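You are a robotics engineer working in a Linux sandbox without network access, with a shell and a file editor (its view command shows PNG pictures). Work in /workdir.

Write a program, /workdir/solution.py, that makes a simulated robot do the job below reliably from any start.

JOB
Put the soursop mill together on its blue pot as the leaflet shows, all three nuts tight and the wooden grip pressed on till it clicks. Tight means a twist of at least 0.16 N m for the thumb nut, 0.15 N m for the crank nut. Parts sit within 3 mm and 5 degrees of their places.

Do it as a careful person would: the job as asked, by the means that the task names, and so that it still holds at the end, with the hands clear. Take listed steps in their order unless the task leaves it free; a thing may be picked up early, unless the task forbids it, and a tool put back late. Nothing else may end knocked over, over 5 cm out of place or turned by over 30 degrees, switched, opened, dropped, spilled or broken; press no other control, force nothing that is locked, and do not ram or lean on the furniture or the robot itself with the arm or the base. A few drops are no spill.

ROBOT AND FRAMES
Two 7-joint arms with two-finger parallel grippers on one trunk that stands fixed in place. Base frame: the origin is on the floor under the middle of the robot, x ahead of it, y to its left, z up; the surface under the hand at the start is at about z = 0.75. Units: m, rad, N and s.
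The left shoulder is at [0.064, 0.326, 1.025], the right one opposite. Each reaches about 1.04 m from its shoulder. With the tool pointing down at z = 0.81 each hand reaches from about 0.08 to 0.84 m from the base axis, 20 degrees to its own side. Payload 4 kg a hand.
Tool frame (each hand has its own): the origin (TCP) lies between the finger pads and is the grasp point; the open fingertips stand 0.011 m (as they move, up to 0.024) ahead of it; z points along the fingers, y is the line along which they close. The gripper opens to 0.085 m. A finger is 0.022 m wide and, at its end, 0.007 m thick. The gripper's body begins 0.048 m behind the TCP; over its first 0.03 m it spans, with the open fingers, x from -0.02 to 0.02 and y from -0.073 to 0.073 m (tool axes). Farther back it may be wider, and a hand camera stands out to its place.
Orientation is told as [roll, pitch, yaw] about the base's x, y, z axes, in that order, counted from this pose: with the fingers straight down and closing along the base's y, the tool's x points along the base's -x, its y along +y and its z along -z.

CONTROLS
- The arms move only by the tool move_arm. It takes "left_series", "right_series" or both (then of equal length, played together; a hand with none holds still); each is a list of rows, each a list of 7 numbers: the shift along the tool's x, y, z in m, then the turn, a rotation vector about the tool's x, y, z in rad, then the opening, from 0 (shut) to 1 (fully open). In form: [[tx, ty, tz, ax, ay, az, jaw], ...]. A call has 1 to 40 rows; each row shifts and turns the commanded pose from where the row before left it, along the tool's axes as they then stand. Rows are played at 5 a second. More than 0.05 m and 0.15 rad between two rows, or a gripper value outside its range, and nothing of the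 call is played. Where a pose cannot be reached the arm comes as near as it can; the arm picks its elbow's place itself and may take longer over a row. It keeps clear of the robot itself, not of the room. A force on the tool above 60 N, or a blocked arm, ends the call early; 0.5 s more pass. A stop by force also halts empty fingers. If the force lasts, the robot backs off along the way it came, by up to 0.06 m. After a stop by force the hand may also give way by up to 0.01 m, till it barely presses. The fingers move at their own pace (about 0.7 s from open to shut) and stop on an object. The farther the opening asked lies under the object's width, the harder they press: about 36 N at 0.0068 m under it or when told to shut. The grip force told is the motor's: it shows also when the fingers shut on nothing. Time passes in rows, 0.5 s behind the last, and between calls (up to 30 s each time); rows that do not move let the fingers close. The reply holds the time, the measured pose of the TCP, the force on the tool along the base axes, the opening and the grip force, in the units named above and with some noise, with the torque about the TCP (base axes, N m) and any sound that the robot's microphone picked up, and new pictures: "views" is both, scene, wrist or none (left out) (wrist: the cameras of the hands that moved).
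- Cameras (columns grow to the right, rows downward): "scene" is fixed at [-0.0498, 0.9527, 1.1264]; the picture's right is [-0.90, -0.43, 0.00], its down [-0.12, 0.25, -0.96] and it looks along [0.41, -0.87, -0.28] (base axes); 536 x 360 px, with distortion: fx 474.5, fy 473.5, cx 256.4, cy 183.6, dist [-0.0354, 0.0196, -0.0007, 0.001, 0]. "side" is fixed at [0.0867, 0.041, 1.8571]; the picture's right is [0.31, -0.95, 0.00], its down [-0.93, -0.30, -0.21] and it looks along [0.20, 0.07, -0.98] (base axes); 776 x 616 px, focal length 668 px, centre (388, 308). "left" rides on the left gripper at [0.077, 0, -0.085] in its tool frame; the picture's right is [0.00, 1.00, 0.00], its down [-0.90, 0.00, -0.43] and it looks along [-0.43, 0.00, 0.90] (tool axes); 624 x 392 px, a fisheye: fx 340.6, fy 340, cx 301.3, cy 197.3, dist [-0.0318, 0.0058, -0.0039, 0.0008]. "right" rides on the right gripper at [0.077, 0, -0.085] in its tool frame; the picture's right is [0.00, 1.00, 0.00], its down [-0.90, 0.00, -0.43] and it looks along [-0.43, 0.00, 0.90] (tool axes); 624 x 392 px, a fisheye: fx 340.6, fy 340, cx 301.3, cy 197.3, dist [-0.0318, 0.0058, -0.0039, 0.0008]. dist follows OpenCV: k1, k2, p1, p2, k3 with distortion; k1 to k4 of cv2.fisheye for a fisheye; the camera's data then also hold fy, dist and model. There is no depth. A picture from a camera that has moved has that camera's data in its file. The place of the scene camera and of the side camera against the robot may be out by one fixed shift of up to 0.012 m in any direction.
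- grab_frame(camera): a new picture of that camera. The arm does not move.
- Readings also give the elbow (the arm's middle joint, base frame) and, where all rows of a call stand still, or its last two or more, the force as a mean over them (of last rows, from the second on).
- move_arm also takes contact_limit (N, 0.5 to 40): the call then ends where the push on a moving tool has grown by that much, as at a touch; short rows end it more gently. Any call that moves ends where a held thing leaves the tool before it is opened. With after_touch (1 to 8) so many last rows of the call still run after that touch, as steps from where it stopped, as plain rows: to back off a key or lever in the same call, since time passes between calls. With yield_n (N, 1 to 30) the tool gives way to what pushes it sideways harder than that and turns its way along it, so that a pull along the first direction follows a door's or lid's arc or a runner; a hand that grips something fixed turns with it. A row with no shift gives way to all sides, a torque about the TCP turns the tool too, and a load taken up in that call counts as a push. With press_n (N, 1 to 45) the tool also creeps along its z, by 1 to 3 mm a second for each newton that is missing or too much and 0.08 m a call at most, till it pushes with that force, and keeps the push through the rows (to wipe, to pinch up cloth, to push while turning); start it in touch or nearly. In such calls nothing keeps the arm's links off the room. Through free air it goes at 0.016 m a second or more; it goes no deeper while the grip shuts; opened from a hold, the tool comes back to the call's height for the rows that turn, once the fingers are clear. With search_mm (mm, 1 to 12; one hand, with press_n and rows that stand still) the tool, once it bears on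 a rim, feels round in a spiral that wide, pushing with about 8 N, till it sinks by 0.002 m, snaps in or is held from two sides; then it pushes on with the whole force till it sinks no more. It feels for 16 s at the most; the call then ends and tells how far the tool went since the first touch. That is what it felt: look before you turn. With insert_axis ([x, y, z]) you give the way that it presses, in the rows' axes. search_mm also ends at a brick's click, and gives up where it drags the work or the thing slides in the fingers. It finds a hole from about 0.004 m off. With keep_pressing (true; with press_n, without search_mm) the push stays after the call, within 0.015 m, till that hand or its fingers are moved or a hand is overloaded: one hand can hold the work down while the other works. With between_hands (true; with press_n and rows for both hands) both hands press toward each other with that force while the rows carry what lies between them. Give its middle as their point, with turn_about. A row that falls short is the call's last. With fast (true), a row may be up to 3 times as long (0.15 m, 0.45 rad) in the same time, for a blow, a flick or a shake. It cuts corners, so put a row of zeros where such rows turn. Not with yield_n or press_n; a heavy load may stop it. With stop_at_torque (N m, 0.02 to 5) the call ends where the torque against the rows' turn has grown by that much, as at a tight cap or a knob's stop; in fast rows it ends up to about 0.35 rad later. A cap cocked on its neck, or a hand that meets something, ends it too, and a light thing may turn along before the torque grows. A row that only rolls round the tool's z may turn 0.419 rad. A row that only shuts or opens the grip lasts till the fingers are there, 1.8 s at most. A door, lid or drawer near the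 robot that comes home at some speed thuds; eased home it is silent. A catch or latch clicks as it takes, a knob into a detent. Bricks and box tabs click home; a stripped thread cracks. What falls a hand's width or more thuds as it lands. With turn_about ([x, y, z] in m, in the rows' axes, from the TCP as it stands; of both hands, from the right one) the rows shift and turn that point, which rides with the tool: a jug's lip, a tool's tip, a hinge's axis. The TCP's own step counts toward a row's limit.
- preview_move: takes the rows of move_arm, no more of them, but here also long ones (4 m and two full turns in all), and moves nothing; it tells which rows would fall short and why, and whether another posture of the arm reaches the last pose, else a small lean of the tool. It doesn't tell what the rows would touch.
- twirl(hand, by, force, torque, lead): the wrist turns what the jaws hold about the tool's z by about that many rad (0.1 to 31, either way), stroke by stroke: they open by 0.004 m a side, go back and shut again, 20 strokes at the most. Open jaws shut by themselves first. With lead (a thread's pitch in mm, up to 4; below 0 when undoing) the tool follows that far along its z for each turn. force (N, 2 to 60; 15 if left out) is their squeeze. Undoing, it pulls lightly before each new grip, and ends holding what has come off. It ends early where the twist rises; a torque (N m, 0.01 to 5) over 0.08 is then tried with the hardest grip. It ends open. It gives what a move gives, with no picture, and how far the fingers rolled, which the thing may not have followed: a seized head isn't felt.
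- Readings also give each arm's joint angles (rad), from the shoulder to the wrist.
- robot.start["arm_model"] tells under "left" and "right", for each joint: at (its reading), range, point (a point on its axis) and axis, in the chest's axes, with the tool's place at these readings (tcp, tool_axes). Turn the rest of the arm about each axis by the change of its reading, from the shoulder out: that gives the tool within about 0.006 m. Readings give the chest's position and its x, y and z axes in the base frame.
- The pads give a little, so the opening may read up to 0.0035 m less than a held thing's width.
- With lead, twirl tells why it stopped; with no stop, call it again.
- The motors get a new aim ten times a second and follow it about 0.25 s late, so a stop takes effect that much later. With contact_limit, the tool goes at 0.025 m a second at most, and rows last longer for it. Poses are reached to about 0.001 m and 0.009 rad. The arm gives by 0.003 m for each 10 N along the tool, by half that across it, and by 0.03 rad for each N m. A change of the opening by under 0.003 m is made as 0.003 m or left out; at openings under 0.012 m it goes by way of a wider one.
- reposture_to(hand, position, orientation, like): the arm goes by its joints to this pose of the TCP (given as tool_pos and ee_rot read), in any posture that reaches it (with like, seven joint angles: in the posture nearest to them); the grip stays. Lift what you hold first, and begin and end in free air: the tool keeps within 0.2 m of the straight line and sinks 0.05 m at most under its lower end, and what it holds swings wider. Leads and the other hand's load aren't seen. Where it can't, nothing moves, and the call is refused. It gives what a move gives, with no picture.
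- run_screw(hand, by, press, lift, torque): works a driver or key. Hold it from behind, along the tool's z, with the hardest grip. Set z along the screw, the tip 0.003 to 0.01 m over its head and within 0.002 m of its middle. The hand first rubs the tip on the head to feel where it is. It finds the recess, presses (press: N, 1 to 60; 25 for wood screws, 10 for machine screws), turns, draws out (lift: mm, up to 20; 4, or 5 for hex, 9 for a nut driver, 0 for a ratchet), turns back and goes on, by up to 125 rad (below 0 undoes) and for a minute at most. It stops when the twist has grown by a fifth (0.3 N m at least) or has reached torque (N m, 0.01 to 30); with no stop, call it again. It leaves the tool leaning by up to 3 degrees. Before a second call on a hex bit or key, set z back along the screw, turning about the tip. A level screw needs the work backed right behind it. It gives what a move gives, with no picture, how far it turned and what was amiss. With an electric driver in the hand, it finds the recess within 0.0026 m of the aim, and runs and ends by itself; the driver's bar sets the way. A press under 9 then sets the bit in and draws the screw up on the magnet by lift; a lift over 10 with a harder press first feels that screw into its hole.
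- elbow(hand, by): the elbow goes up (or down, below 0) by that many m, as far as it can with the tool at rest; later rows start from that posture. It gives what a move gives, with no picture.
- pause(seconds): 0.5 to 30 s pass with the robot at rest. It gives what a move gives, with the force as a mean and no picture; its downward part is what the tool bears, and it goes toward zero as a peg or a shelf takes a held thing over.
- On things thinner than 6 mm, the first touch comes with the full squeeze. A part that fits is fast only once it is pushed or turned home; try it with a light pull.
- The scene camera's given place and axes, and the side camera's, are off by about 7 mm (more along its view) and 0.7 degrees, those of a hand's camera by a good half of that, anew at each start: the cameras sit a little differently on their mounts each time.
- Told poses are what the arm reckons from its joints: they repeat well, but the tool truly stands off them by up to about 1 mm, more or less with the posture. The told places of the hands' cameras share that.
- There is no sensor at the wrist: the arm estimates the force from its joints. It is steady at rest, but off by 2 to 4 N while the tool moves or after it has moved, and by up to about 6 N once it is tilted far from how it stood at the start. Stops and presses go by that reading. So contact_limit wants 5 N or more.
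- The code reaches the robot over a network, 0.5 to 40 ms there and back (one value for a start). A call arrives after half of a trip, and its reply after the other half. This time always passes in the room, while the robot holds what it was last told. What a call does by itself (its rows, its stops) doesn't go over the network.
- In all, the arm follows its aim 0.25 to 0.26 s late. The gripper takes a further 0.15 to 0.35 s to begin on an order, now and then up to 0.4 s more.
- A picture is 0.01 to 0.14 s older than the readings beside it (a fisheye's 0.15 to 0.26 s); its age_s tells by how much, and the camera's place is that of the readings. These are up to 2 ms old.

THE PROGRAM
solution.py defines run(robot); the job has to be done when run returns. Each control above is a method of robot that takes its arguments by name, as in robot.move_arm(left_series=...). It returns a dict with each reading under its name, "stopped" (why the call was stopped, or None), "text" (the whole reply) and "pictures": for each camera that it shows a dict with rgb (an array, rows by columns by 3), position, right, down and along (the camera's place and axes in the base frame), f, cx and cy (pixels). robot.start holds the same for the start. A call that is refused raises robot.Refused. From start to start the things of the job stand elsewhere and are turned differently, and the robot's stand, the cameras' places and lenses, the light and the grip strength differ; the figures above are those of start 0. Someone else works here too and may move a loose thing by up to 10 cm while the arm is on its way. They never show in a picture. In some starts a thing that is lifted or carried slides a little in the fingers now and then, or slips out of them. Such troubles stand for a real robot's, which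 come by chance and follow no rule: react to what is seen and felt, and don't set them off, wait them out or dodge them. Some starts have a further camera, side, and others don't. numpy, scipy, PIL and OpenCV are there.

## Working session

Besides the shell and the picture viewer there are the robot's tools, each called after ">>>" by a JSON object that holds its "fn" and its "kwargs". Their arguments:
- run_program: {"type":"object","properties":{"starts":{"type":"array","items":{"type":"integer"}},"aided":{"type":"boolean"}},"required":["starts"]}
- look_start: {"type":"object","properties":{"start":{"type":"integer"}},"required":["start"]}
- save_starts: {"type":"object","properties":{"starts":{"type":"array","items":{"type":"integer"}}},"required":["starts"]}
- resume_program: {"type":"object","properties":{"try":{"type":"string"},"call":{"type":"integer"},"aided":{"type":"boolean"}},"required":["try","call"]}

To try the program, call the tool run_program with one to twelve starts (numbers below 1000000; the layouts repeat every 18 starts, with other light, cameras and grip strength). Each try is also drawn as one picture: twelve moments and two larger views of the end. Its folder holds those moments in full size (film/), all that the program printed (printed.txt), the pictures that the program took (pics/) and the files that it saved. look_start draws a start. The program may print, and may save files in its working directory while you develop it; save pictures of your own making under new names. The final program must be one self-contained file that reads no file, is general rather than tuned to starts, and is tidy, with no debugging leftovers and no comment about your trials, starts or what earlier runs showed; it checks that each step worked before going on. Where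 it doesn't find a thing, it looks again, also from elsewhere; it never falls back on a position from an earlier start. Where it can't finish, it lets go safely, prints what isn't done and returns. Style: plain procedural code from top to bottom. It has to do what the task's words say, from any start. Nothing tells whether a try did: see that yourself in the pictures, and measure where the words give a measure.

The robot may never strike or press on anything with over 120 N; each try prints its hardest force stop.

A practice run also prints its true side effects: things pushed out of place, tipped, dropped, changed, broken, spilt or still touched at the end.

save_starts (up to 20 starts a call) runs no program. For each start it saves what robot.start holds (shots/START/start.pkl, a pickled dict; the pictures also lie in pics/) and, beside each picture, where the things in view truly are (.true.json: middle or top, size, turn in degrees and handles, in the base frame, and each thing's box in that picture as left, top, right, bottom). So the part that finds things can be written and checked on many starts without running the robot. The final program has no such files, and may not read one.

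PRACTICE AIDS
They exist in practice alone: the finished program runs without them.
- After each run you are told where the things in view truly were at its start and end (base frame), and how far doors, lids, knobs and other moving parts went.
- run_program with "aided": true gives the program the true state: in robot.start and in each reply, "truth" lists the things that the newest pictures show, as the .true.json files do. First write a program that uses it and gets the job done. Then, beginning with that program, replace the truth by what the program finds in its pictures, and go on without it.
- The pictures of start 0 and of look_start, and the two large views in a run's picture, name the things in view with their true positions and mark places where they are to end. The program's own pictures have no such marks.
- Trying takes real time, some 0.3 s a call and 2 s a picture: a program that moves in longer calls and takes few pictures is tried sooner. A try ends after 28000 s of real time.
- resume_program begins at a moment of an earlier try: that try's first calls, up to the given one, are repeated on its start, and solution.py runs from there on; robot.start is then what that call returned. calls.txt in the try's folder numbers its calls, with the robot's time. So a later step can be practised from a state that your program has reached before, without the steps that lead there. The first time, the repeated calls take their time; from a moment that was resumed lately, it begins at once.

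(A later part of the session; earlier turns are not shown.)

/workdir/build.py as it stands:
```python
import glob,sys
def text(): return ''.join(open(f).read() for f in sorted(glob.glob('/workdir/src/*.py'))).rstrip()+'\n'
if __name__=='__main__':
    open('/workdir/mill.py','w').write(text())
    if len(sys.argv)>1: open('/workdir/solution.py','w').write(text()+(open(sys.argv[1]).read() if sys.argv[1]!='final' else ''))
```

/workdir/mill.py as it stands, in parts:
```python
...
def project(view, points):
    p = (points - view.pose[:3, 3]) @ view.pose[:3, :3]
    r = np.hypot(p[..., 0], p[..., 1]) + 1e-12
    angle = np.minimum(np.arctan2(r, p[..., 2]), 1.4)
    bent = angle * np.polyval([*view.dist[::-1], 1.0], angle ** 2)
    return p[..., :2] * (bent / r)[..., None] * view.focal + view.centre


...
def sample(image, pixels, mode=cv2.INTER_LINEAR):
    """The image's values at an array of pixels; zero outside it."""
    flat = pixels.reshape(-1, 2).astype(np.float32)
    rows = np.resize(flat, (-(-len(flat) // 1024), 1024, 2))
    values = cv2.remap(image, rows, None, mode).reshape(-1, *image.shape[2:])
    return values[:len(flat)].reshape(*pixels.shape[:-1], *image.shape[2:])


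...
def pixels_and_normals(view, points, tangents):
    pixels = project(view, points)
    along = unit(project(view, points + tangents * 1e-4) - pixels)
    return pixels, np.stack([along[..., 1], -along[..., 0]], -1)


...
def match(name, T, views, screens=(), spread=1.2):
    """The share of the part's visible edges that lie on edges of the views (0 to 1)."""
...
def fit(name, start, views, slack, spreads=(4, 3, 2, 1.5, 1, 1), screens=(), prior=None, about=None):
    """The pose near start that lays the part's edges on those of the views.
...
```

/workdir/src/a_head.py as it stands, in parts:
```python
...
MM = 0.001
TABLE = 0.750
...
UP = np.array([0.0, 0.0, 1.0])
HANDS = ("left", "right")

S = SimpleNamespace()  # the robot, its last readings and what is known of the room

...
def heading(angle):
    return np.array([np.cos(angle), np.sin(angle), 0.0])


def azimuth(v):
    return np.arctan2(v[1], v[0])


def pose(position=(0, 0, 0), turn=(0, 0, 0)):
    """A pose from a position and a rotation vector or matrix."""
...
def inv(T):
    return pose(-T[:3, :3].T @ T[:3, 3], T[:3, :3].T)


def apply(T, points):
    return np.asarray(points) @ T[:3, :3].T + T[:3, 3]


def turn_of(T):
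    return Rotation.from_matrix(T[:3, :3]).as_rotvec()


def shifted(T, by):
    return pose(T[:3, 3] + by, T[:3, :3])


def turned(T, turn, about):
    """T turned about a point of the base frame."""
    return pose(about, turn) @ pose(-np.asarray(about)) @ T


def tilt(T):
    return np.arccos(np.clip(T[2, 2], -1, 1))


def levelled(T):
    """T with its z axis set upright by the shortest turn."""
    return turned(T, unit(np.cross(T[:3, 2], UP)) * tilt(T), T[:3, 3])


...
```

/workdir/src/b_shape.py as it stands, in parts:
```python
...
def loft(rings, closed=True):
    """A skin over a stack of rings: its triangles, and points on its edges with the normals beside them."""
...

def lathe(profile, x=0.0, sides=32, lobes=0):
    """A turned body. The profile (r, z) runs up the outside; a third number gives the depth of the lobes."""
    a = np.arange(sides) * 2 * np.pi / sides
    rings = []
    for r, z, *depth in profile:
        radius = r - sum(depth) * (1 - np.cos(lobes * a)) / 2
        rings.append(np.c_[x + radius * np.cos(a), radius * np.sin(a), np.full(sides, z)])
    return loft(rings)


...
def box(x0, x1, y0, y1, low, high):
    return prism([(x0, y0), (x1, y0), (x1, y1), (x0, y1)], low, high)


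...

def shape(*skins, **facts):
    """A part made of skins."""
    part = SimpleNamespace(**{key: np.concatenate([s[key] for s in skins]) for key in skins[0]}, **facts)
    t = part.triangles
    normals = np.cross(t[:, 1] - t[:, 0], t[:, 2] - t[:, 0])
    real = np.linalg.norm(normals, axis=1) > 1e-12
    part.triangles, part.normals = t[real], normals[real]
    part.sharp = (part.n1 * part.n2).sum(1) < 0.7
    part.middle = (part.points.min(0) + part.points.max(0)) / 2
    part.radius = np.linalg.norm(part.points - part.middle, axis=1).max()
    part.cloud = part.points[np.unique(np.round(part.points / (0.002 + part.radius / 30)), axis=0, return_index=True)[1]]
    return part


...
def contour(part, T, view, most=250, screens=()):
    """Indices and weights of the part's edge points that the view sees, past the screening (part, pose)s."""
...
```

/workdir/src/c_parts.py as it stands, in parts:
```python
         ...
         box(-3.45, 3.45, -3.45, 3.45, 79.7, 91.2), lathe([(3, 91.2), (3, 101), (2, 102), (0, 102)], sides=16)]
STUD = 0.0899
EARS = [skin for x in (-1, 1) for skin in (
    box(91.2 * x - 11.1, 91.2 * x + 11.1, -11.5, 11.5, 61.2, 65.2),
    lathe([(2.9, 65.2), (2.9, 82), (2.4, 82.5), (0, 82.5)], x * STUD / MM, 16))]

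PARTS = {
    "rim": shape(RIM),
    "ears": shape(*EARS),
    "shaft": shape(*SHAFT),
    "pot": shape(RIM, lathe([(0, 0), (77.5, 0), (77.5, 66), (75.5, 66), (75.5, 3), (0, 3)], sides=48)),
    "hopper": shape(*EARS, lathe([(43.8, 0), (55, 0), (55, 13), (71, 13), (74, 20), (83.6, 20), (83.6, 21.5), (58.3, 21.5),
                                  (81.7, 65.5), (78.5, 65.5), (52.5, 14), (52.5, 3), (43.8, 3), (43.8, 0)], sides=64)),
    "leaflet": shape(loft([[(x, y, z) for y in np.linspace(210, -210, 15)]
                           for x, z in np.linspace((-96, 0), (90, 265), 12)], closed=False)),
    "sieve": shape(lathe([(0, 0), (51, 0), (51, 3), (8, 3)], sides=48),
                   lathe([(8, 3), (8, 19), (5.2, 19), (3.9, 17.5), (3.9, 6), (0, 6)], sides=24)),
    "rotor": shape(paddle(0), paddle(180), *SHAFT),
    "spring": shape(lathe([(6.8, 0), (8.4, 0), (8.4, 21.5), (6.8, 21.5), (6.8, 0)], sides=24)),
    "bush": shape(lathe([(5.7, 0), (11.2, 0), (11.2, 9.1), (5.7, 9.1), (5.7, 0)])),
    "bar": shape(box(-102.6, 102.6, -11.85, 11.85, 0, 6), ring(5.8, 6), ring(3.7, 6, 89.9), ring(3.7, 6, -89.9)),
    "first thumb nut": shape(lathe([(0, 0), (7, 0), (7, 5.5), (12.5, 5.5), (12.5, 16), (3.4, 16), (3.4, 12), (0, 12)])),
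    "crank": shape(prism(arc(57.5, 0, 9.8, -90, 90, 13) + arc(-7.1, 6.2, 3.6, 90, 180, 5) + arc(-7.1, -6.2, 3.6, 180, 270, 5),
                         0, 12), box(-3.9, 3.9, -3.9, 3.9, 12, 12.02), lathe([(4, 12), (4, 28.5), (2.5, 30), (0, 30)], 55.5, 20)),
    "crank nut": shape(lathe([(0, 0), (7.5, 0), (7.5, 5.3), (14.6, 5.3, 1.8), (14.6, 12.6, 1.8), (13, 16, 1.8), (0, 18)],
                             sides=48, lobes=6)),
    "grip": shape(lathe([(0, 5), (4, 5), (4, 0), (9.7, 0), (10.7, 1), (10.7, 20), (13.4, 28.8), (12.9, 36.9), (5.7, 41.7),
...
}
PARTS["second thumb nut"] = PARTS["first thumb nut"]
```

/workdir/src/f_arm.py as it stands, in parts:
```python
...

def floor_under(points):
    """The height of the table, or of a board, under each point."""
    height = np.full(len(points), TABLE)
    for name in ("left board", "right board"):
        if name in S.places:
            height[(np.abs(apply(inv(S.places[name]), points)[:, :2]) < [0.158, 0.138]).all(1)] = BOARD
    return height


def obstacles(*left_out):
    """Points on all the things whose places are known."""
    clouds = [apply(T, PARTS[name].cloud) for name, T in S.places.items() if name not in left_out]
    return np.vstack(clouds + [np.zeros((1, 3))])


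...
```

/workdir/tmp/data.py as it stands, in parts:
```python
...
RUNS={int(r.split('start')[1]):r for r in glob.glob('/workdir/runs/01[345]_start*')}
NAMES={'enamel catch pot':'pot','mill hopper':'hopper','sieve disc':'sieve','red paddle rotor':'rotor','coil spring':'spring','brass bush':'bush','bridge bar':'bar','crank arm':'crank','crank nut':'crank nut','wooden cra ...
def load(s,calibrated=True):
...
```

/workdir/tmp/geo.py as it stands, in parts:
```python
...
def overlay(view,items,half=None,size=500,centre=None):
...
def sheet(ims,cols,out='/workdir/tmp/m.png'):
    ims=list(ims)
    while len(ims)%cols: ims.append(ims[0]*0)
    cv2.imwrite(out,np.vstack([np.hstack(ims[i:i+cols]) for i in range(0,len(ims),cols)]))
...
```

View /workdir/tmp/m.png

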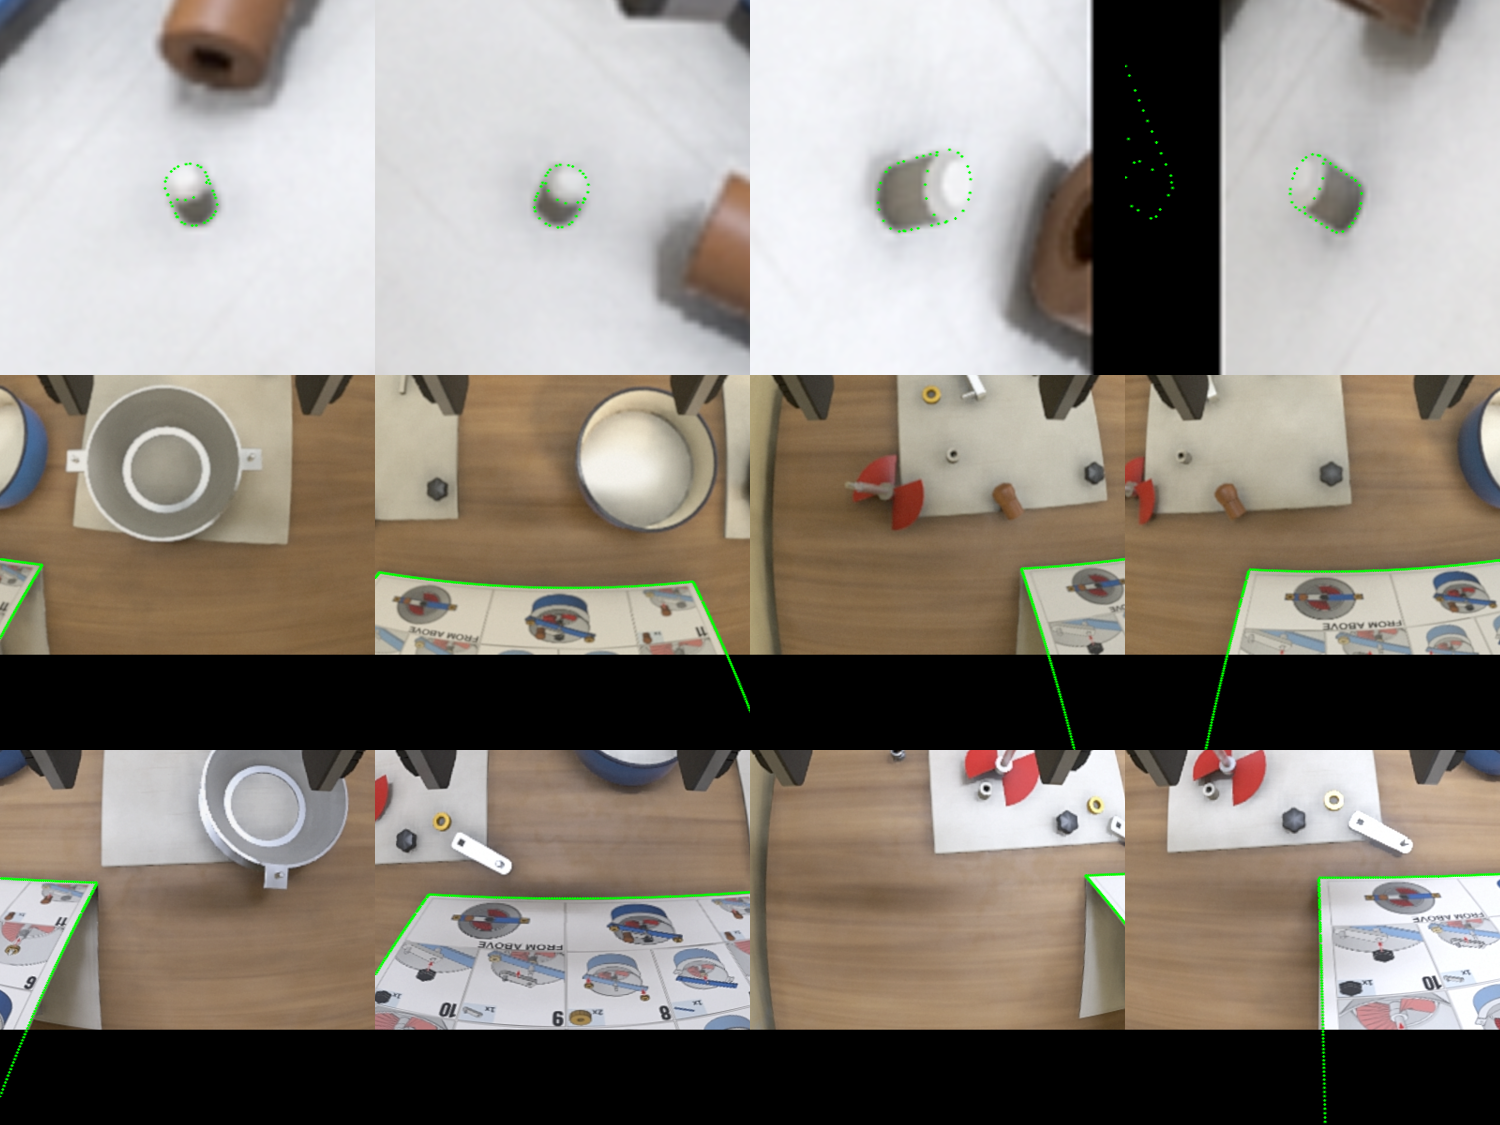

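```bash
cd /workdir && python3 - <<'E'
import re
p='src/b_shape.py'; s=open(p).read()
s=s.replace('''def lathe(profile, x=0.0, sides=32, lobes=0):''','''def lathe(profile, x=0.0, y=0.0, sides=32, lobes=0):''').replace("np.c_[x + radius * np.cos(a), radius * np.sin(a),","np.c_[x + radius * np.cos(a), y + radius * np.sin(a),")
s=s.replace('''def shape(*skins, **facts):
    """A part made of skins."""
    part = SimpleNamespace(**{key: np.concatenate([s[key] for s in skins]) for key in skins[0]}, **facts)''','''def telling(skin):
    """A small feature that has to count for more than its length."""
    return {**skin, "weights": skin["weights"] * 2.5}


def shape(*skins):
    """A part made of skins."""
    part = SimpleNamespace(**{key: np.concatenate([s[key] for s in skins]) for key in skins[0]})''').replace("part.radius / 30","part.radius / 60")
open(p,'w').write(s)
p='src/c_parts.py'; s=open(p).read()
s=s.replace("x, 24)","x, sides=24)").replace("x * STUD / MM, 16)","x * STUD / MM, sides=16)")
s=s.replace('''    "leaflet": shape(loft([[(x, y, z) for y in np.linspace(210, -210, 15)]
                           for x, z in np.linspace((-96, 0), (90, 265), 12)], closed=False)),''','''    "leaflet": shape(loft([[(x, y, z) for y in np.linspace(210, -210, 15)]
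                           for x, z in [*np.linspace((-97, 1), (56, 265), 14), (96, 0)]], closed=False)),
    "left board": shape(loft([[(x, y, 8) for y in np.linspace(134, -134, 6)] for x in np.linspace(-154, 154, 6)], closed=False)),
    "stands": shape(lathe([(8, 8), (8, 29), (4, 29), (4, 8)], 85, -70, 16), lathe([(4, 8), (4, 17.5), (0, 17.5)], -40, -30, 16),
                    box(-60, -20, 84, 92, 8, 18), box(-60, -20, 46, 54, 8, 18),
                    box(-135, -85, 56, 64, 8, 18), box(-135, -85, -64, -56, 8, 18)),''')
s=s.replace("lathe([(8, 3), (8, 19), (5.2, 19), (3.9, 17.5), (3.9, 6), (0, 6)], sides=24)","telling(lathe([(8, 3), (8, 19), (5.2, 19), (3.9, 17.5), (3.9, 6), (0, 6)], sides=24))")
s=s.replace('''0, 12), box(-3.9, 3.9, -3.9, 3.9, 12, 12.02), lathe([(4, 12), (4, 28.5), (2.5, 30), (0, 30)], 55.5, 20)),''','''0, 12), telling(box(-3.9, 3.9, -3.9, 3.9, 12, 12.02)), box(-3.9, 3.9, -3.9, 3.9, -0.02, 0),
                   telling(lathe([(4, 12), (4, 28.5), (2.5, 30), (0, 30)], PIN / MM, sides=20))),''').replace("STUD = 0.0899\n","STUD, PIN = 0.0899, 0.0555\n")
s=s.replace('''lathe([(0, 0), (7, 0), (7, 5.5), (12.5, 5.5), (12.5, 16), (3.4, 16), (3.4, 12), (0, 12)])''','''lathe([(3.4, 0), (7, 0), (7, 5.5), (12.5, 5.5), (12.5, 16), (3.4, 16), (3.4, 0)])''')
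s=s.replace('''lathe([(0, 0), (7.5, 0), (7.5, 5.3), (14.6, 5.3, 1.8), (14.6, 12.6, 1.8), (13, 16, 1.8), (0, 18)],
                             sides=48, lobes=6)),''','''lathe([(0, 9), (3.4, 9), (3.4, 0), (7.5, 0), (7.5, 5.3), (14.6, 5.3, 1.8), (14.6, 12.6, 1.8),
                              (13, 16, 1.8), (0, 18)], sides=48, lobes=6)),''')
s=s.replace('PARTS["second thumb nut"] = PARTS["first thumb nut"]\n','PARTS["second thumb nut"], PARTS["right board"] = PARTS["first thumb nut"], PARTS["left board"]\n')
open(p,'w').write(s)
p='src/f_arm.py'; s=open(p).read()
s=s.replace('for name in ("left board", "right board"):','for name in BOARDS:').replace("[0.158, 0.138]","[0.156, 0.136]").replace("if name not in left_out]","if name not in left_out + BOARDS]")
open(p,'w').write(s)
p='src/a_head.py'; s=open(p).read()
s=s.replace('HANDS = ("left", "right")\n','HANDS = ("left", "right")\nBOARDS = ("left board", "right board")\n')
open(p,'w').write(s)
E
cat > src/h_find.py <<'E'
# ---------------------------------------------------------------- how a part lies

STEP = list(range(0, 181, 15))
WAYS = {  # the tilts and spins (degrees) in which a part may be found
    "left board": ([0], range(-40, 41, 4)), "right board": ([0], range(-40, 41, 4)), "leaflet": ([0], range(-30, 31, 3)),
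    "hopper": ([0], range(0, 180, 6)), "sieve": ([0, 10, 20], [0]), "bar": ([0, 8], range(0, 180, 5)),
    "rotor": ([0, 15, 30, 45, 105], range(0, 180, 15)), "spring": ([0, 90], [0]), "bush": (STEP[:7], [0]),
    "first thumb nut": (STEP, [0]), "second thumb nut": (STEP, [0]), "crank nut": (STEP, [0, 30]),
    "crank": ([0, 18, 36, 90, 165], range(0, 360, 12)), "grip": ([0, 70, 85, 100], [0]),
}


def lying_poses(name):
    """Poses in which the part may lie on the plane z = 0, with its middle over the origin."""
    part, (tilts, spins), poses = PARTS[name], WAYS[name], []
    for lean in np.radians(tilts):
        for way in np.linspace(0, 2 * np.pi, max(1, round(24 * np.sin(lean))), endpoint=False):
            for spin in np.radians(spins):
                T = pose(turn=heading(way) * lean) @ pose(turn=UP * spin)
                height = apply(T, part.cloud)[:, 2]
                if name != "crank" or np.ptp(height) < 0.045:
                    poses.append(shifted(T, -apply(T, part.middle) * [1, 1, 0] - UP * min(0, height.min())))
    return poses


def edge_field(view, blur):
    """For each pixel, the doubled direction of the edges near it, as a vector that is short where there are none."""
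    gx, gy = (cv2.Sobel(view.smooth, cv2.CV_32F, *order, scale=1 / 8) for order in ((1, 0), (0, 1)))
    power = (gx ** 2 + gy ** 2).sum(2) + (0.05 * (view.smooth.mean(2) + 40)) ** 2
    field = np.dstack([(gx ** 2 - gy ** 2).sum(2), 2 * (gx * gy).sum(2)]) * (view.usable / power)[..., None]
    field = cv2.GaussianBlur(field, (0, 0), blur)
    return field / (np.linalg.norm(field, axis=2, keepdims=True) + 0.5 / blur + 0.1)


def best_shifted(part, poses, views, step, reach, heights, keep):
    """The few of the poses that suit the views best, each shifted to where it suits them best."""
    side = np.arange(-round(reach / step), round(reach / step) + 1) * step
    shifts = np.stack(np.meshgrid(side, side, heights), -1).reshape(-1, 3)
    middle = apply(poses[0], part.middle)
    fields = [edge_field(view, max(0.8, 0.8 * step * view.focal[0] / np.linalg.norm(middle - view.pose[:3, 3])))
              for view in views]
    moves = [project(view, middle + shifts) - project(view, middle) for view in views]
    found = []
    for T in poses:
        scores = []
        for view, field, move in zip(views, fields, moves):
            index, weights = contour(part, T, view, 48)
            pixels, n = pixels_and_normals(view, apply(T, part.points[index]), part.tangents[index] @ T[:3, :3].T)
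            wanted = np.c_[n[:, 0] ** 2 - n[:, 1] ** 2, 2 * n[:, 0] * n[:, 1]] * (weights / (weights.sum() + 0.1))[:, None]
            scores.append(sample(field, pixels + move[:, None]).reshape(len(move), -1) @ wanted.ravel())
        scores = np.sqrt(np.maximum(scores, 0) + 0.05).sum(0)
        found.append((scores.max(), shifted(T, shifts[scores.argmax()])))
    return [T for _, T in sorted(found, key=lambda x: -x[0])[:keep]]


def height_over_floor(name, T):
    points = apply(T, PARTS[name].cloud)
    return (points[:, 2] - floor_under(points, -0.003)).min()


def merit(name, T, views):
    """How well the pose suits all the views, less something if the part would be sunk in what it lies on."""
    scores = [match(name, T, [view]) for view in views]
    sunk = 0 if name in BOARDS else max(0, -height_over_floor(name, T) - 0.003)
    return (match(name, T, views) + np.mean(np.sqrt(scores)) ** 2) / 2 - 15 * sunk


def scan(name, views, point, reach):
    """(merit, pose) of the part's likeliest pose with its middle near the point."""
    part, flat = PARTS[name], len(WAYS[name][0]) == 1
    step = float(np.clip(part.radius / 12, 0.0015, 0.008))
    spread = max(1.5, 1.2 * step * max(view.focal[0] / np.linalg.norm(point - view.pose[:3, 3]) for view in views))
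    level = [0.01, 0.01, 0.003, 0.002, 0.002, 0.3]
    loose = level if flat else [0.01, 0.01, 0.01, 0.3, 0.3, 0.3]

    def fitted(poses, slack, first):
        poses = [fit(name, T, views, slack, np.geomspace(first, 1, 7)) for T in poses]
        return max(((merit(name, T, views), T) for T in poses), key=lambda x: x[0])

    poses = [shifted(T, [point[0], point[1], TABLE]) for T in lying_poses(name)]
    heights = [0.0] if name in (*BOARDS, "leaflet") else np.arange(0, 0.0201, 0.004)
    best = fitted(best_shifted(part, poses, views, step, reach, heights, 3 if flat else 8), loose, spread)
    if flat:
        return best
    middle = apply(best[1], part.middle)
    near = [turned(best[1], best[1][:3, :3] @ np.radians([a, b, 0]), middle) for a in STEP_NEAR for b in STEP_NEAR]
    near = best_shifted(part, near, views, step / 2, 2.5 * step, step * np.arange(-2.5, 2.6, 0.5), 4)
    best = max(best, fitted(near, loose, spread / 1.5), key=lambda x: x[0])
    if tilt(best[1]) < 0.5:
        upright = turned(best[1], turn_of(levelled(best[1]) @ inv(best[1])), middle)
        score, T = fitted(best_shifted(part, [upright], views, step / 2, 3 * step, step * np.arange(-3, 3.1, 0.5), 1), level, 1.5)
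        if score > best[0] - 0.04:
            return score, levelled(T)
    return best


STEP_NEAR = (-18, -12, -6, 0, 6, 12, 18)


def painted_out(views, *kept):
    """The views without the pixels that show known things, save those named."""
    copies = []
    for view in views:
        covered = np.zeros_like(view.usable)
        for name, T in S.places.items():
            if name not in kept + BOARDS:
                part = PARTS[name]
                front = ((apply(inv(T), view.pose[:3, 3]) - part.triangles[:, 0]) * part.normals).sum(1) > 0
                for triangle in np.round(project(view, apply(T, part.triangles[front]))).astype(np.int32):
                    cv2.fillConvexPoly(covered, triangle, 1)
        copies.append(SimpleNamespace(**{**vars(view), "usable": view.usable * (1 - cv2.dilate(covered, np.ones((5, 5))))}))
    return copies


E
python3 - <<'E'
p='/workdir/src/f_arm.py'; s=open(p).read()
s=s.replace('''def floor_under(points):
    """The height of the table, or of a board, under each point."""''','''def floor_under(points, margin=0.002):
    """The height of the table, or of a board that is taken as wider by the margin, under each point."""''').replace("< [0.156, 0.136])","< np.add([0.154, 0.134], margin))")
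open(p,'w').write(s)
E
python3 build.py; cd tmp; cat > s2.py <<'E'
from data import *
import time
def desc(T): return f'tilt {np.degrees(tilt(T)):.0f}@{np.degrees(azimuth(T[:3,2])):.0f} yaw {np.degrees(azimuth(T[:3,0])):.0f}'
def base_places(d):
    S.places={}
    for t in d.truth:
        n=NAMES.get(t['name']); T=pose([*t['centre'][:2],TABLE],UP*np.radians(t['yaw']+90))
        if n=='board':
            S.places['left board' if t['centre'][1]>0 else 'right board']=T
            if t['centre'][1]<0: S.places['stands']=T
        if n in('leaflet','pot'): S.places[n]=T
if __name__=='__main__':
  for s in map(int,sys.argv[1:]):
    d=load(s); base_places(d); nuts=['first thumb nut','second thumb nut']; out={}
    for t in d.truth:
        n=NAMES.get(t['name']); c=np.array(t['centre']); V=[v for v in d.close if v.of==n and np.linalg.norm(project(v,c)-v.centre)<25]
        if n=='thumb nut': n=nuts.pop(0)
        if not V: continue
        t0=time.time(); m,T=scan(n,painted_out(V,n),c+[0.003,-0.002,0],0.008); e=(apply(T,PARTS[n].middle)-c)*1000; out[n]=(m,T)
        bad=abs(np.degrees(tilt(T))-t['tilt'])>4 or np.abs(e).max()>2.5
        if bad or m<0.4: print(s,n,len(V),f'm {m:.2f}',desc(T),'true',t['tilt'],t['yaw'],'d',e.round(1),'low %.1f'%(height_over_floor(n,T)*1000),f'{time.time()-t0:.1f}s','BAD' if bad else '',flush=True)
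    pickle.dump(out,open(f'gt{s}.pkl','wb'))
E
export OMP_NUM_THREADS=1 OPENBLAS_NUM_THREADS=1; time (python3 s2.py $(seq 18 26) > o_a.txt & python3 s2.py $(seq 27 35) > o_b.txt; wait); cat o_a.txt o_b.txt
```

```text
18 second thumb nut 2 m 0.21 tilt 114@-96 yaw -12 true 0 67.0 d [-1.2  6.9 11.5] low 5.9 1.2s BAD
20 grip 1 m 0.49 tilt 90@-118 yaw -28 true 85 146.0 d [1.7 0.6 2.2] low 1.9 0.4s BAD
22 spring 2 m 0.38 tilt 0@-24 yaw 0 true 0 -89.0 d [-0.1  0.1 -0.2] low 0.1 0.9s 
22 bush 1 m 0.76 tilt 12@-93 yaw -4 true 31 -16.0 d [-0.9 -0.6 -3. ] low -3.4 0.7s BAD
22 crank 2 m 0.37 tilt 166@-156 yaw -78 true 0 -77.0 d [ -2.4  -1.6 -16.3] low -14.3 1.4s BAD
22 grip 2 m 0.33 tilt 84@-94 yaw -4 true 85 86.0 d [-0.2 -0.5  0. ] low 0.4 0.8s 
24 spring 2 m 0.48 tilt 87@-176 yaw -72 true 90 91.0 d [-5.9 -0.1 -1.4] low -2.4 0.6s BAD
24 first thumb nut 2 m 0.17 tilt 112@-87 yaw 2 true 0 -167.0 d [ 0.7  3.7 13.6] low 7.1 1.4s BAD
25 spring 1 m 0.54 tilt 3@-15 yaw 2 true 0 -4.0 d [-1.5  0.9 -2.7] low -2.9 0.4s BAD
27 spring 2 m 0.40 tilt 5@-17 yaw 6 true 0 140.0 d [-0.  -1.4 -0.9] low -1.3 0.8s BAD
27 bush 2 m 0.51 tilt 27@-98 yaw -1 true 25 180.0 d [-1.9 -0.7 -2.7] low -2.7 1.0s BAD
27 bar 2 m 0.55 tilt 11@-3 yaw 80 true 0 -98.0 d [-1.   1.6 -4.5] low 0.9 1.1s BAD
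27 crank nut 2 m 0.40 tilt 0@-133 yaw 15 true 0 -41.0 d [ 0.6 -0.9  0.1] low 0.1 1.9s 
27 grip 2 m 0.41 tilt 79@101 yaw 10 true 85 -156.0 d [ 0.3 -1.1 -1. ] low -2.2 0.9s BAD
28 spring 2 m 0.37 tilt 88@90 yaw -0 true 90 -178.0 d [ 0.4  0.9 -0.8] low -1.6 0.7s 
28 crank nut 2 m 0.17 tilt 108@-82 yaw 23 true 0 -8.0 d [ 6.7 -9.4 15.9] low 11.2 1.8s BAD
28 grip 2 m 0.54 tilt 88@-108 yaw -17 true 85 77.0 d [-5.6  3.1 -0.7] low -0.7 1.0s BAD
30 bar 2 m 0.57 tilt 15@6 yaw 95 true 0 -85.0 d [-0.7  1.  -0.6] low 6.1 1.2s BAD
33 spring 2 m 0.41 tilt 81@-88 yaw 2 true 90 -180.0 d [ 0.1 -1.4 -1.2] low -3.1 0.6s BAD
34 spring 2 m 0.38 tilt 7@-66 yaw 2 true 0 -62.0 d [-1.1  1.8 -1.1] low -1.8 1.0s BAD
real	2m7.519s
user	4m2.726s
sys	0m2.151s
```

```bash
cd /workdir && python3 - <<'E'
p='src/h_find.py'; s=open(p).read()
a=s.index('STEP = list'); b=s.index('def edge_field')
s=s[:a]+'''WAYS = {  # degrees: the tilts at which a part rests on a flat top, others at which it may be found, and its spins
    "left board": ([0], [], range(-40, 41, 4)), "right board": ([0], [], range(-40, 41, 4)),
    "leaflet": ([0], [], range(-30, 31, 3)), "hopper": ([0], [], range(0, 180, 6)),
    "sieve": ([0], [10, 20], [0]), "rotor": ([0], [15, 30, 45, 105], range(0, 180, 15)),
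    "spring": ([0, 90], [], [0]), "bush": ([0, 90], [15, 30, 45, 65], [0]), "bar": ([0], [8], range(0, 180, 5)),
    "first thumb nut": ([0, 180], [25, 45, 65, 90, 135], [0]), "second thumb nut": ([0, 180], [25, 45, 65, 90, 135], [0]),
    "crank": ([0, 90], [18, 36, 165], range(0, 360, 12)), "crank nut": ([0], [25, 45, 65, 90, 140, 170], [0, 30]),
    "grip": ([0, 85], [68, 102], [0]),
}


def lying_poses(name, lean):
    """Poses in which the part may lie on the plane z = 0 at this tilt, with its middle over the origin."""
    part, poses = PARTS[name], []
    for way in np.linspace(0, 2 * np.pi, max(1, round(24 * np.sin(lean))), endpoint=False):
        for spin in np.radians(WAYS[name][2]):
            T = pose(turn=heading(way) * lean) @ pose(turn=UP * spin)
            height = apply(T, part.cloud)[:, 2]
            if name != "crank" or np.ptp(height) < 0.045:
                poses.append(shifted(T, -apply(T, part.middle) * [1, 1, 0] - UP * min(0, height.min())))
    return poses


'''+s[b:]
a=s.index('def scan('); b=s.index('def painted_out')
s=s[:a]+'''def scan(name, views, point, reach):
    """(merit, pose) of the part's likeliest pose with its middle near the point."""
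    part, (resting, leaning, _) = PARTS[name], WAYS[name]
    step = float(np.clip(part.radius / 12, 0.0015, 0.008))
    spread = max(1.5, 1.2 * step * max(view.focal[0] / np.linalg.norm(point - view.pose[:3, 3]) for view in views))
    heights = [0.0] if name in (*BOARDS, "leaflet") else np.arange(0, 0.0201, 0.004)

    def fitted(poses, tipping, bonus=0.0):
        poses = [fit(name, T, views, [0.01, 0.01, 0.003, tipping, tipping, 0.3], np.geomspace(spread, 1, 7)) for T in poses]
        return max(((merit(name, T, views) + bonus, T) for T in poses), key=lambda x: x[0])

    found = []
    for lean in resting + leaning:
        poses = [shifted(T, [point[0], point[1], TABLE]) for T in lying_poses(name, np.radians(lean))]
        poses = best_shifted(part, poses, views, step, reach, heights, 3)
        found.append(fitted(poses, 0.002, 0.04) if lean in resting else fitted(poses, 0.3))
    best = max(found, key=lambda x: x[0])
    if leaning:
        middle, tips = apply(best[1], part.middle), np.radians(np.arange(-18, 19, 6))
        poses = [turned(best[1], best[1][:3, :3] @ [a, b, 0], middle) for a in tips for b in tips]
        found.append(fitted(best_shifted(part, poses, views, step / 2, 2.5 * step, step * np.arange(-2.5, 2.6, 0.5), 4), 0.3))
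    return max(found, key=lambda x: x[0])


'''+s[b:]
open(p,'w').write(s)
E
python3 build.py; cd tmp; cat > s3.py <<'E'
from s2 import *
plain=PARTS['spring']
def coil(n,r,g,z0=0,H=21.5,ri=6.6):
    p=H/n; prof=[(ri,0)]
    for k in range(n): prof+=[(g if k else r,k*p),(r,k*p+0.25*p),(r,k*p+0.75*p)]
    return shape(lathe(prof+[(r,H),(ri,H),(ri,0)],sides=24))
def bands(n,w):
    p=21.5/n
    return shape(lathe([(6.8, 0), (8.4, 0), (8.4, 21.5), (6.8, 21.5), (6.8, 0)], sides=24),*[{**s,'weights':s['weights']*w} for k in range(1,n) for s in [lathe([(8.4,k*p),(8.45,k*p),(8.4,k*p+0.01)],sides=24)]])
M={'plain':plain,'b5':bands(5,0.1),'b6':bands(6,0.1),'b6h':bands(6,0.25)}
for s in sorted(RUNS):
    d=load(s); base_places(d); t=[t for t in d.truth if t['name']=='coil spring'][0]; c=np.array(t['centre']); V=painted_out([v for v in d.close if v.of=='spring']); o=f'{s} {t["tilt"]:2}'
    for k,m in M.items():
        PARTS['spring']=m; sc,T=scan('spring',V,c+[0.003,-0.002,0],0.008); o+=f' | {k} {sc:.2f} t{np.degrees(tilt(T)):.0f} {((apply(T,m.middle)-c)*1000).round(1)}'
    print(o)
E
export OMP_NUM_THREADS=1 OPENBLAS_NUM_THREADS=1; python3 s3.py > o_c.txt &  time (python3 s2.py $(seq 18 26) > o_a.txt & python3 s2.py $(seq 27 35) > o_b.txt; wait); cat o_a.txt o_b.txt o_c.txt
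```

```text
18 second thumb nut 2 m 0.21 tilt 66@84 yaw -6 true 0 67.0 d [ 0.3  4.6 16.6] low 15.0 2.9s BAD
19 sieve 2 m 0.38 tilt 0@99 yaw -1 true 0 -91.0 d [-0.7 -0.5 -3.4] low -2.9 1.8s BAD
19 bush 2 m 0.51 tilt 48@-174 yaw 10 true 44 104.0 d [-0.2  0.3 -0.7] low -1.1 2.4s BAD
22 sieve 2 m 0.40 tilt 0@-86 yaw 3 true 0 -22.0 d [-2.1  1.3 -3.8] low -3.3 1.1s BAD
22 bush 1 m 0.77 tilt 11@-95 yaw -0 true 31 -16.0 d [-0.9 -0.8 -2.4] low -2.9 1.0s BAD
22 grip 2 m 0.36 tilt 85@-94 yaw -4 true 85 86.0 d [-0.2 -0.6  0. ] low 0.5 1.5s 
24 spring 2 m 0.46 tilt 90@-174 yaw -84 true 90 91.0 d [-5.7 -0.5 -1.3] low -1.7 0.3s BAD
24 first thumb nut 2 m 0.17 tilt 112@-87 yaw 2 true 0 -167.0 d [-0.2  3.7 13.6] low 7.0 1.5s BAD
25 spring 1 m 0.48 tilt 0@25 yaw 3 true 0 -4.0 d [-1.5  0.9 -5.5] low -5.3 0.1s BAD
26 first thumb nut 2 m 0.40 tilt 48@177 yaw -9 true 47 96.0 d [-0.  -0.8 -1.6] low -0.5 1.2s 
27 bush 2 m 0.51 tilt 27@-97 yaw 6 true 25 180.0 d [-1.9 -0.7 -2.6] low -2.7 2.9s BAD
27 bar 2 m 0.54 tilt 12@-14 yaw 79 true 0 -98.0 d [-0.3  1.5 -1.7] low 4.9 2.7s BAD
28 crank nut 2 m 0.14 tilt 51@91 yaw 1 true 0 -8.0 d [  6.1 -10.7  18.8] low 15.2 3.2s BAD
28 grip 2 m 0.58 tilt 85@-107 yaw -15 true 85 77.0 d [-5.6  3.2 -0.7] low -0.3 2.6s BAD
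29 sieve 2 m 0.39 tilt 0@-177 yaw 1 true 0 -88.0 d [-0.5 -1.  -5. ] low -4.5 1.8s BAD
30 bar 2 m 0.57 tilt 15@6 yaw 95 true 0 -85.0 d [-0.7  1.  -0.6] low 6.2 1.2s BAD
31 sieve 2 m 0.34 tilt 6@-157 yaw 7 true 0 -87.0 d [-0.   0.3 -2.9] low -7.9 1.4s BAD
33 spring 2 m 0.38 tilt 90@-91 yaw -1 true 90 -180.0 d [-0.1 -0.5 -1.8] low -2.2 0.3s 
34 sieve 2 m 0.31 tilt 0@-62 yaw 8 true 0 -90.0 d [-2.7 -0.6 -6.3] low -5.8 1.3s BAD
34 spring 2 m 0.38 tilt 0@-15 yaw 1 true 0 -62.0 d [-0.5  0.7 -1.1] low -0.8 0.4s 
34 crank 2 m 0.62 tilt 81@180 yaw -90 true 90 -90.0 d [-1.8 -1.1  1.4] low -1.2 2.2s BAD
18  0 | plain 0.46 t0 [-0.5  0.8 -0.8] | b5 0.43 t0 [-0.8  0.9 -1.2] | b6 0.43 t0 [-0.9  1.6 -2.9] | b6h 0.40 t0 [-0.9  1.5 -2.7]
19  0 | plain 0.54 t0 [-0.8  0.7 -1.5] | b5 0.50 t0 [-0.8  0.7 -1.5] | b6 0.51 t0 [-0.8  0.6 -1.5] | b6h 0.44 t0 [-0.7  0.6 -1.5]
20  0 | plain 0.52 t0 [ 0.4  0.  -0.6] | b5 0.52 t0 [ 0.4 -0.  -0.6] | b6 0.49 t0 [ 0.4 -0.1 -0.8] | b6h 0.48 t0 [ 0.4  0.1 -0.3]
21  0 | plain 0.59 t0 [-0.4  0.2 -0.2] | b5 0.54 t0 [-0.4  0.3 -0.3] | b6 0.53 t0 [-0.4  0.2 -0.2] | b6h 0.48 t0 [-0.4  0.3 -0.4]
22  0 | plain 0.41 t0 [ 0.1 -0.2  0.7] | b5 0.37 t0 [ 0.2 -0.5  1.5] | b6 0.39 t0 [-0.1 -0.1  0.2] | b6h 0.34 t0 [ 0.2 -0.8  2.4]
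23  0 | plain 0.49 t0 [-1.   0.2 -1.4] | b5 0.46 t0 [-1.   0.2 -1.4] | b6 0.44 t0 [-1.   0.2 -1.5] | b6h 0.45 t0 [-1.   0.2 -1.4]
24 90 | plain 0.46 t90 [-5.7 -0.5 -1.3] | b5 0.43 t90 [-0.8  0.3 -1.4] | b6 0.44 t90 [-5.7 -0.7 -1.7] | b6h 0.40 t90 [-1.1  0.2 -1.6]
25  0 | plain 0.48 t0 [-1.5  0.9 -5.5] | b5 0.39 t0 [-1.8  1.  -8.9] | b6 0.50 t0 [-1.3  0.8 -2.6] | b6h 0.43 t0 [-1.5  0.8 -1.7]
26  0 | plain 0.46 t0 [ 0.1  0.8 -0.5] | b5 0.43 t0 [ 0.1  0.8 -0.4] | b6 0.43 t0 [ 0.1  0.8 -0.5] | b6h 0.32 t0 [0.  1.3 2.5]
27  0 | plain 0.44 t0 [-0.6 -1.2 -0.3] | b5 0.36 t0 [-0.4 -1.5 -1.1] | b6 0.36 t0 [ 0.2 -2.9 -4.8] | b6h 0.39 t0 [-0.2 -2.5  3. ]
28 90 | plain 0.42 t90 [ 0.5  0.7 -0.8] | b5 0.44 t90 [ 0.6  0.4 -0.8] | b6 0.39 t90 [ 1.1 -0.6  1.5] | b6h 0.43 t90 [ 0.8  0.4 -0.5]
29  0 | plain 0.55 t0 [ 0.1  0.8 -0.8] | b5 0.51 t0 [ 0.1  0.9 -0.8] | b6 0.52 t0 [ 0.1  0.8 -0.8] | b6h 0.51 t0 [ 0.2  0.8 -0.6]
30  0 | plain 0.49 t0 [-0.1  0.1 -0.2] | b5 0.37 t0 [-0.3 -0.2 -4.7] | b6 0.44 t0 [-0.1  0.1 -0.4] | b6h 0.43 t0 [-0.1  0.2 -0.4]
31  0 | plain 0.59 t0 [-0.4  0.9 -1.2] | b5 0.54 t0 [-0.4  0.9 -1.2] | b6 0.54 t0 [-0.4  0.9 -1.4] | b6h 0.41 t0 [-0.3  1.3  1.2]
32  0 | plain 0.59 t0 [ 0.8  0.3 -0.5] | b5 0.56 t0 [ 0.8  0.3 -0.5] | b6 0.56 t0 [ 0.9  0.4 -0.5] | b6h 0.51 t0 [ 0.9  0.4 -0.4]
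33 90 | plain 0.38 t90 [-0.1 -0.5 -1.8] | b5 0.38 t90 [ 0.5 -0.8  1.2] | b6 0.41 t90 [-0.1 -2.3 -1.8] | b6h 0.42 t90 [ 1.2 -3.2  0.6]
34  0 | plain 0.38 t0 [-0.5  0.7 -1.1] | b5 0.35 t0 [-0.5 -0.2 -1.6] | b6 0.33 t0 [-0.4 -0.2 -1.2] | b6h 0.35 t0 [-0.2 -0.5 -0.6]
35  0 | plain 0.47 t0 [-0.4  0.3 -1.5] | b5 0.37 t0 [-0.5 -0.3 -4. ] | b6 0.43 t0 [-0.4  0.4 -1.6] | b6h 0.28 t90 [ 0.6 -1.  -2.8]
real	3m20.089s
user	5m42.466s
sys	0m6.473s
```

```bash
cd /workdir/tmp && python3 - <<'E'
from s2 import *
ims=[]
for s,n in ((29,'sieve'),(34,'sieve'),(30,'bar')):
    d=load(s); base_places(d); m,T=pickle.load(open(f'gt{s}.pkl','rb'))[n]; V=[v for v in d.close if v.of==n]
    t=[t for t in d.truth if NAMES.get(t['name'])==n][0]; T0=pose([*t['centre'][:2],t['foot_top_z'][0]],UP*np.radians(t['yaw']))
    T1=fit(n,T0,V,[.002,.002,.001,.002,.002,.1],(2,1.5,1,1)); print(s,m,merit(n,T1,V),(T1[:3,3]-T0[:3,3])*1000)
    ims+=[overlay(v,[(PARTS[n],X)],size=420) for X in (T,T1) for v in V]
sheet(ims,4)
E
```

```text
29 0.3877357828306991 0.5348981344775459 [ 0.009 -0.728  0.627]
34 0.3144341357458623 0.4394134298970608 [0.097 0.311 0.349]
30 0.5672382155861071 0.5388690533082822 [-0.387  0.874 -0.361]
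```

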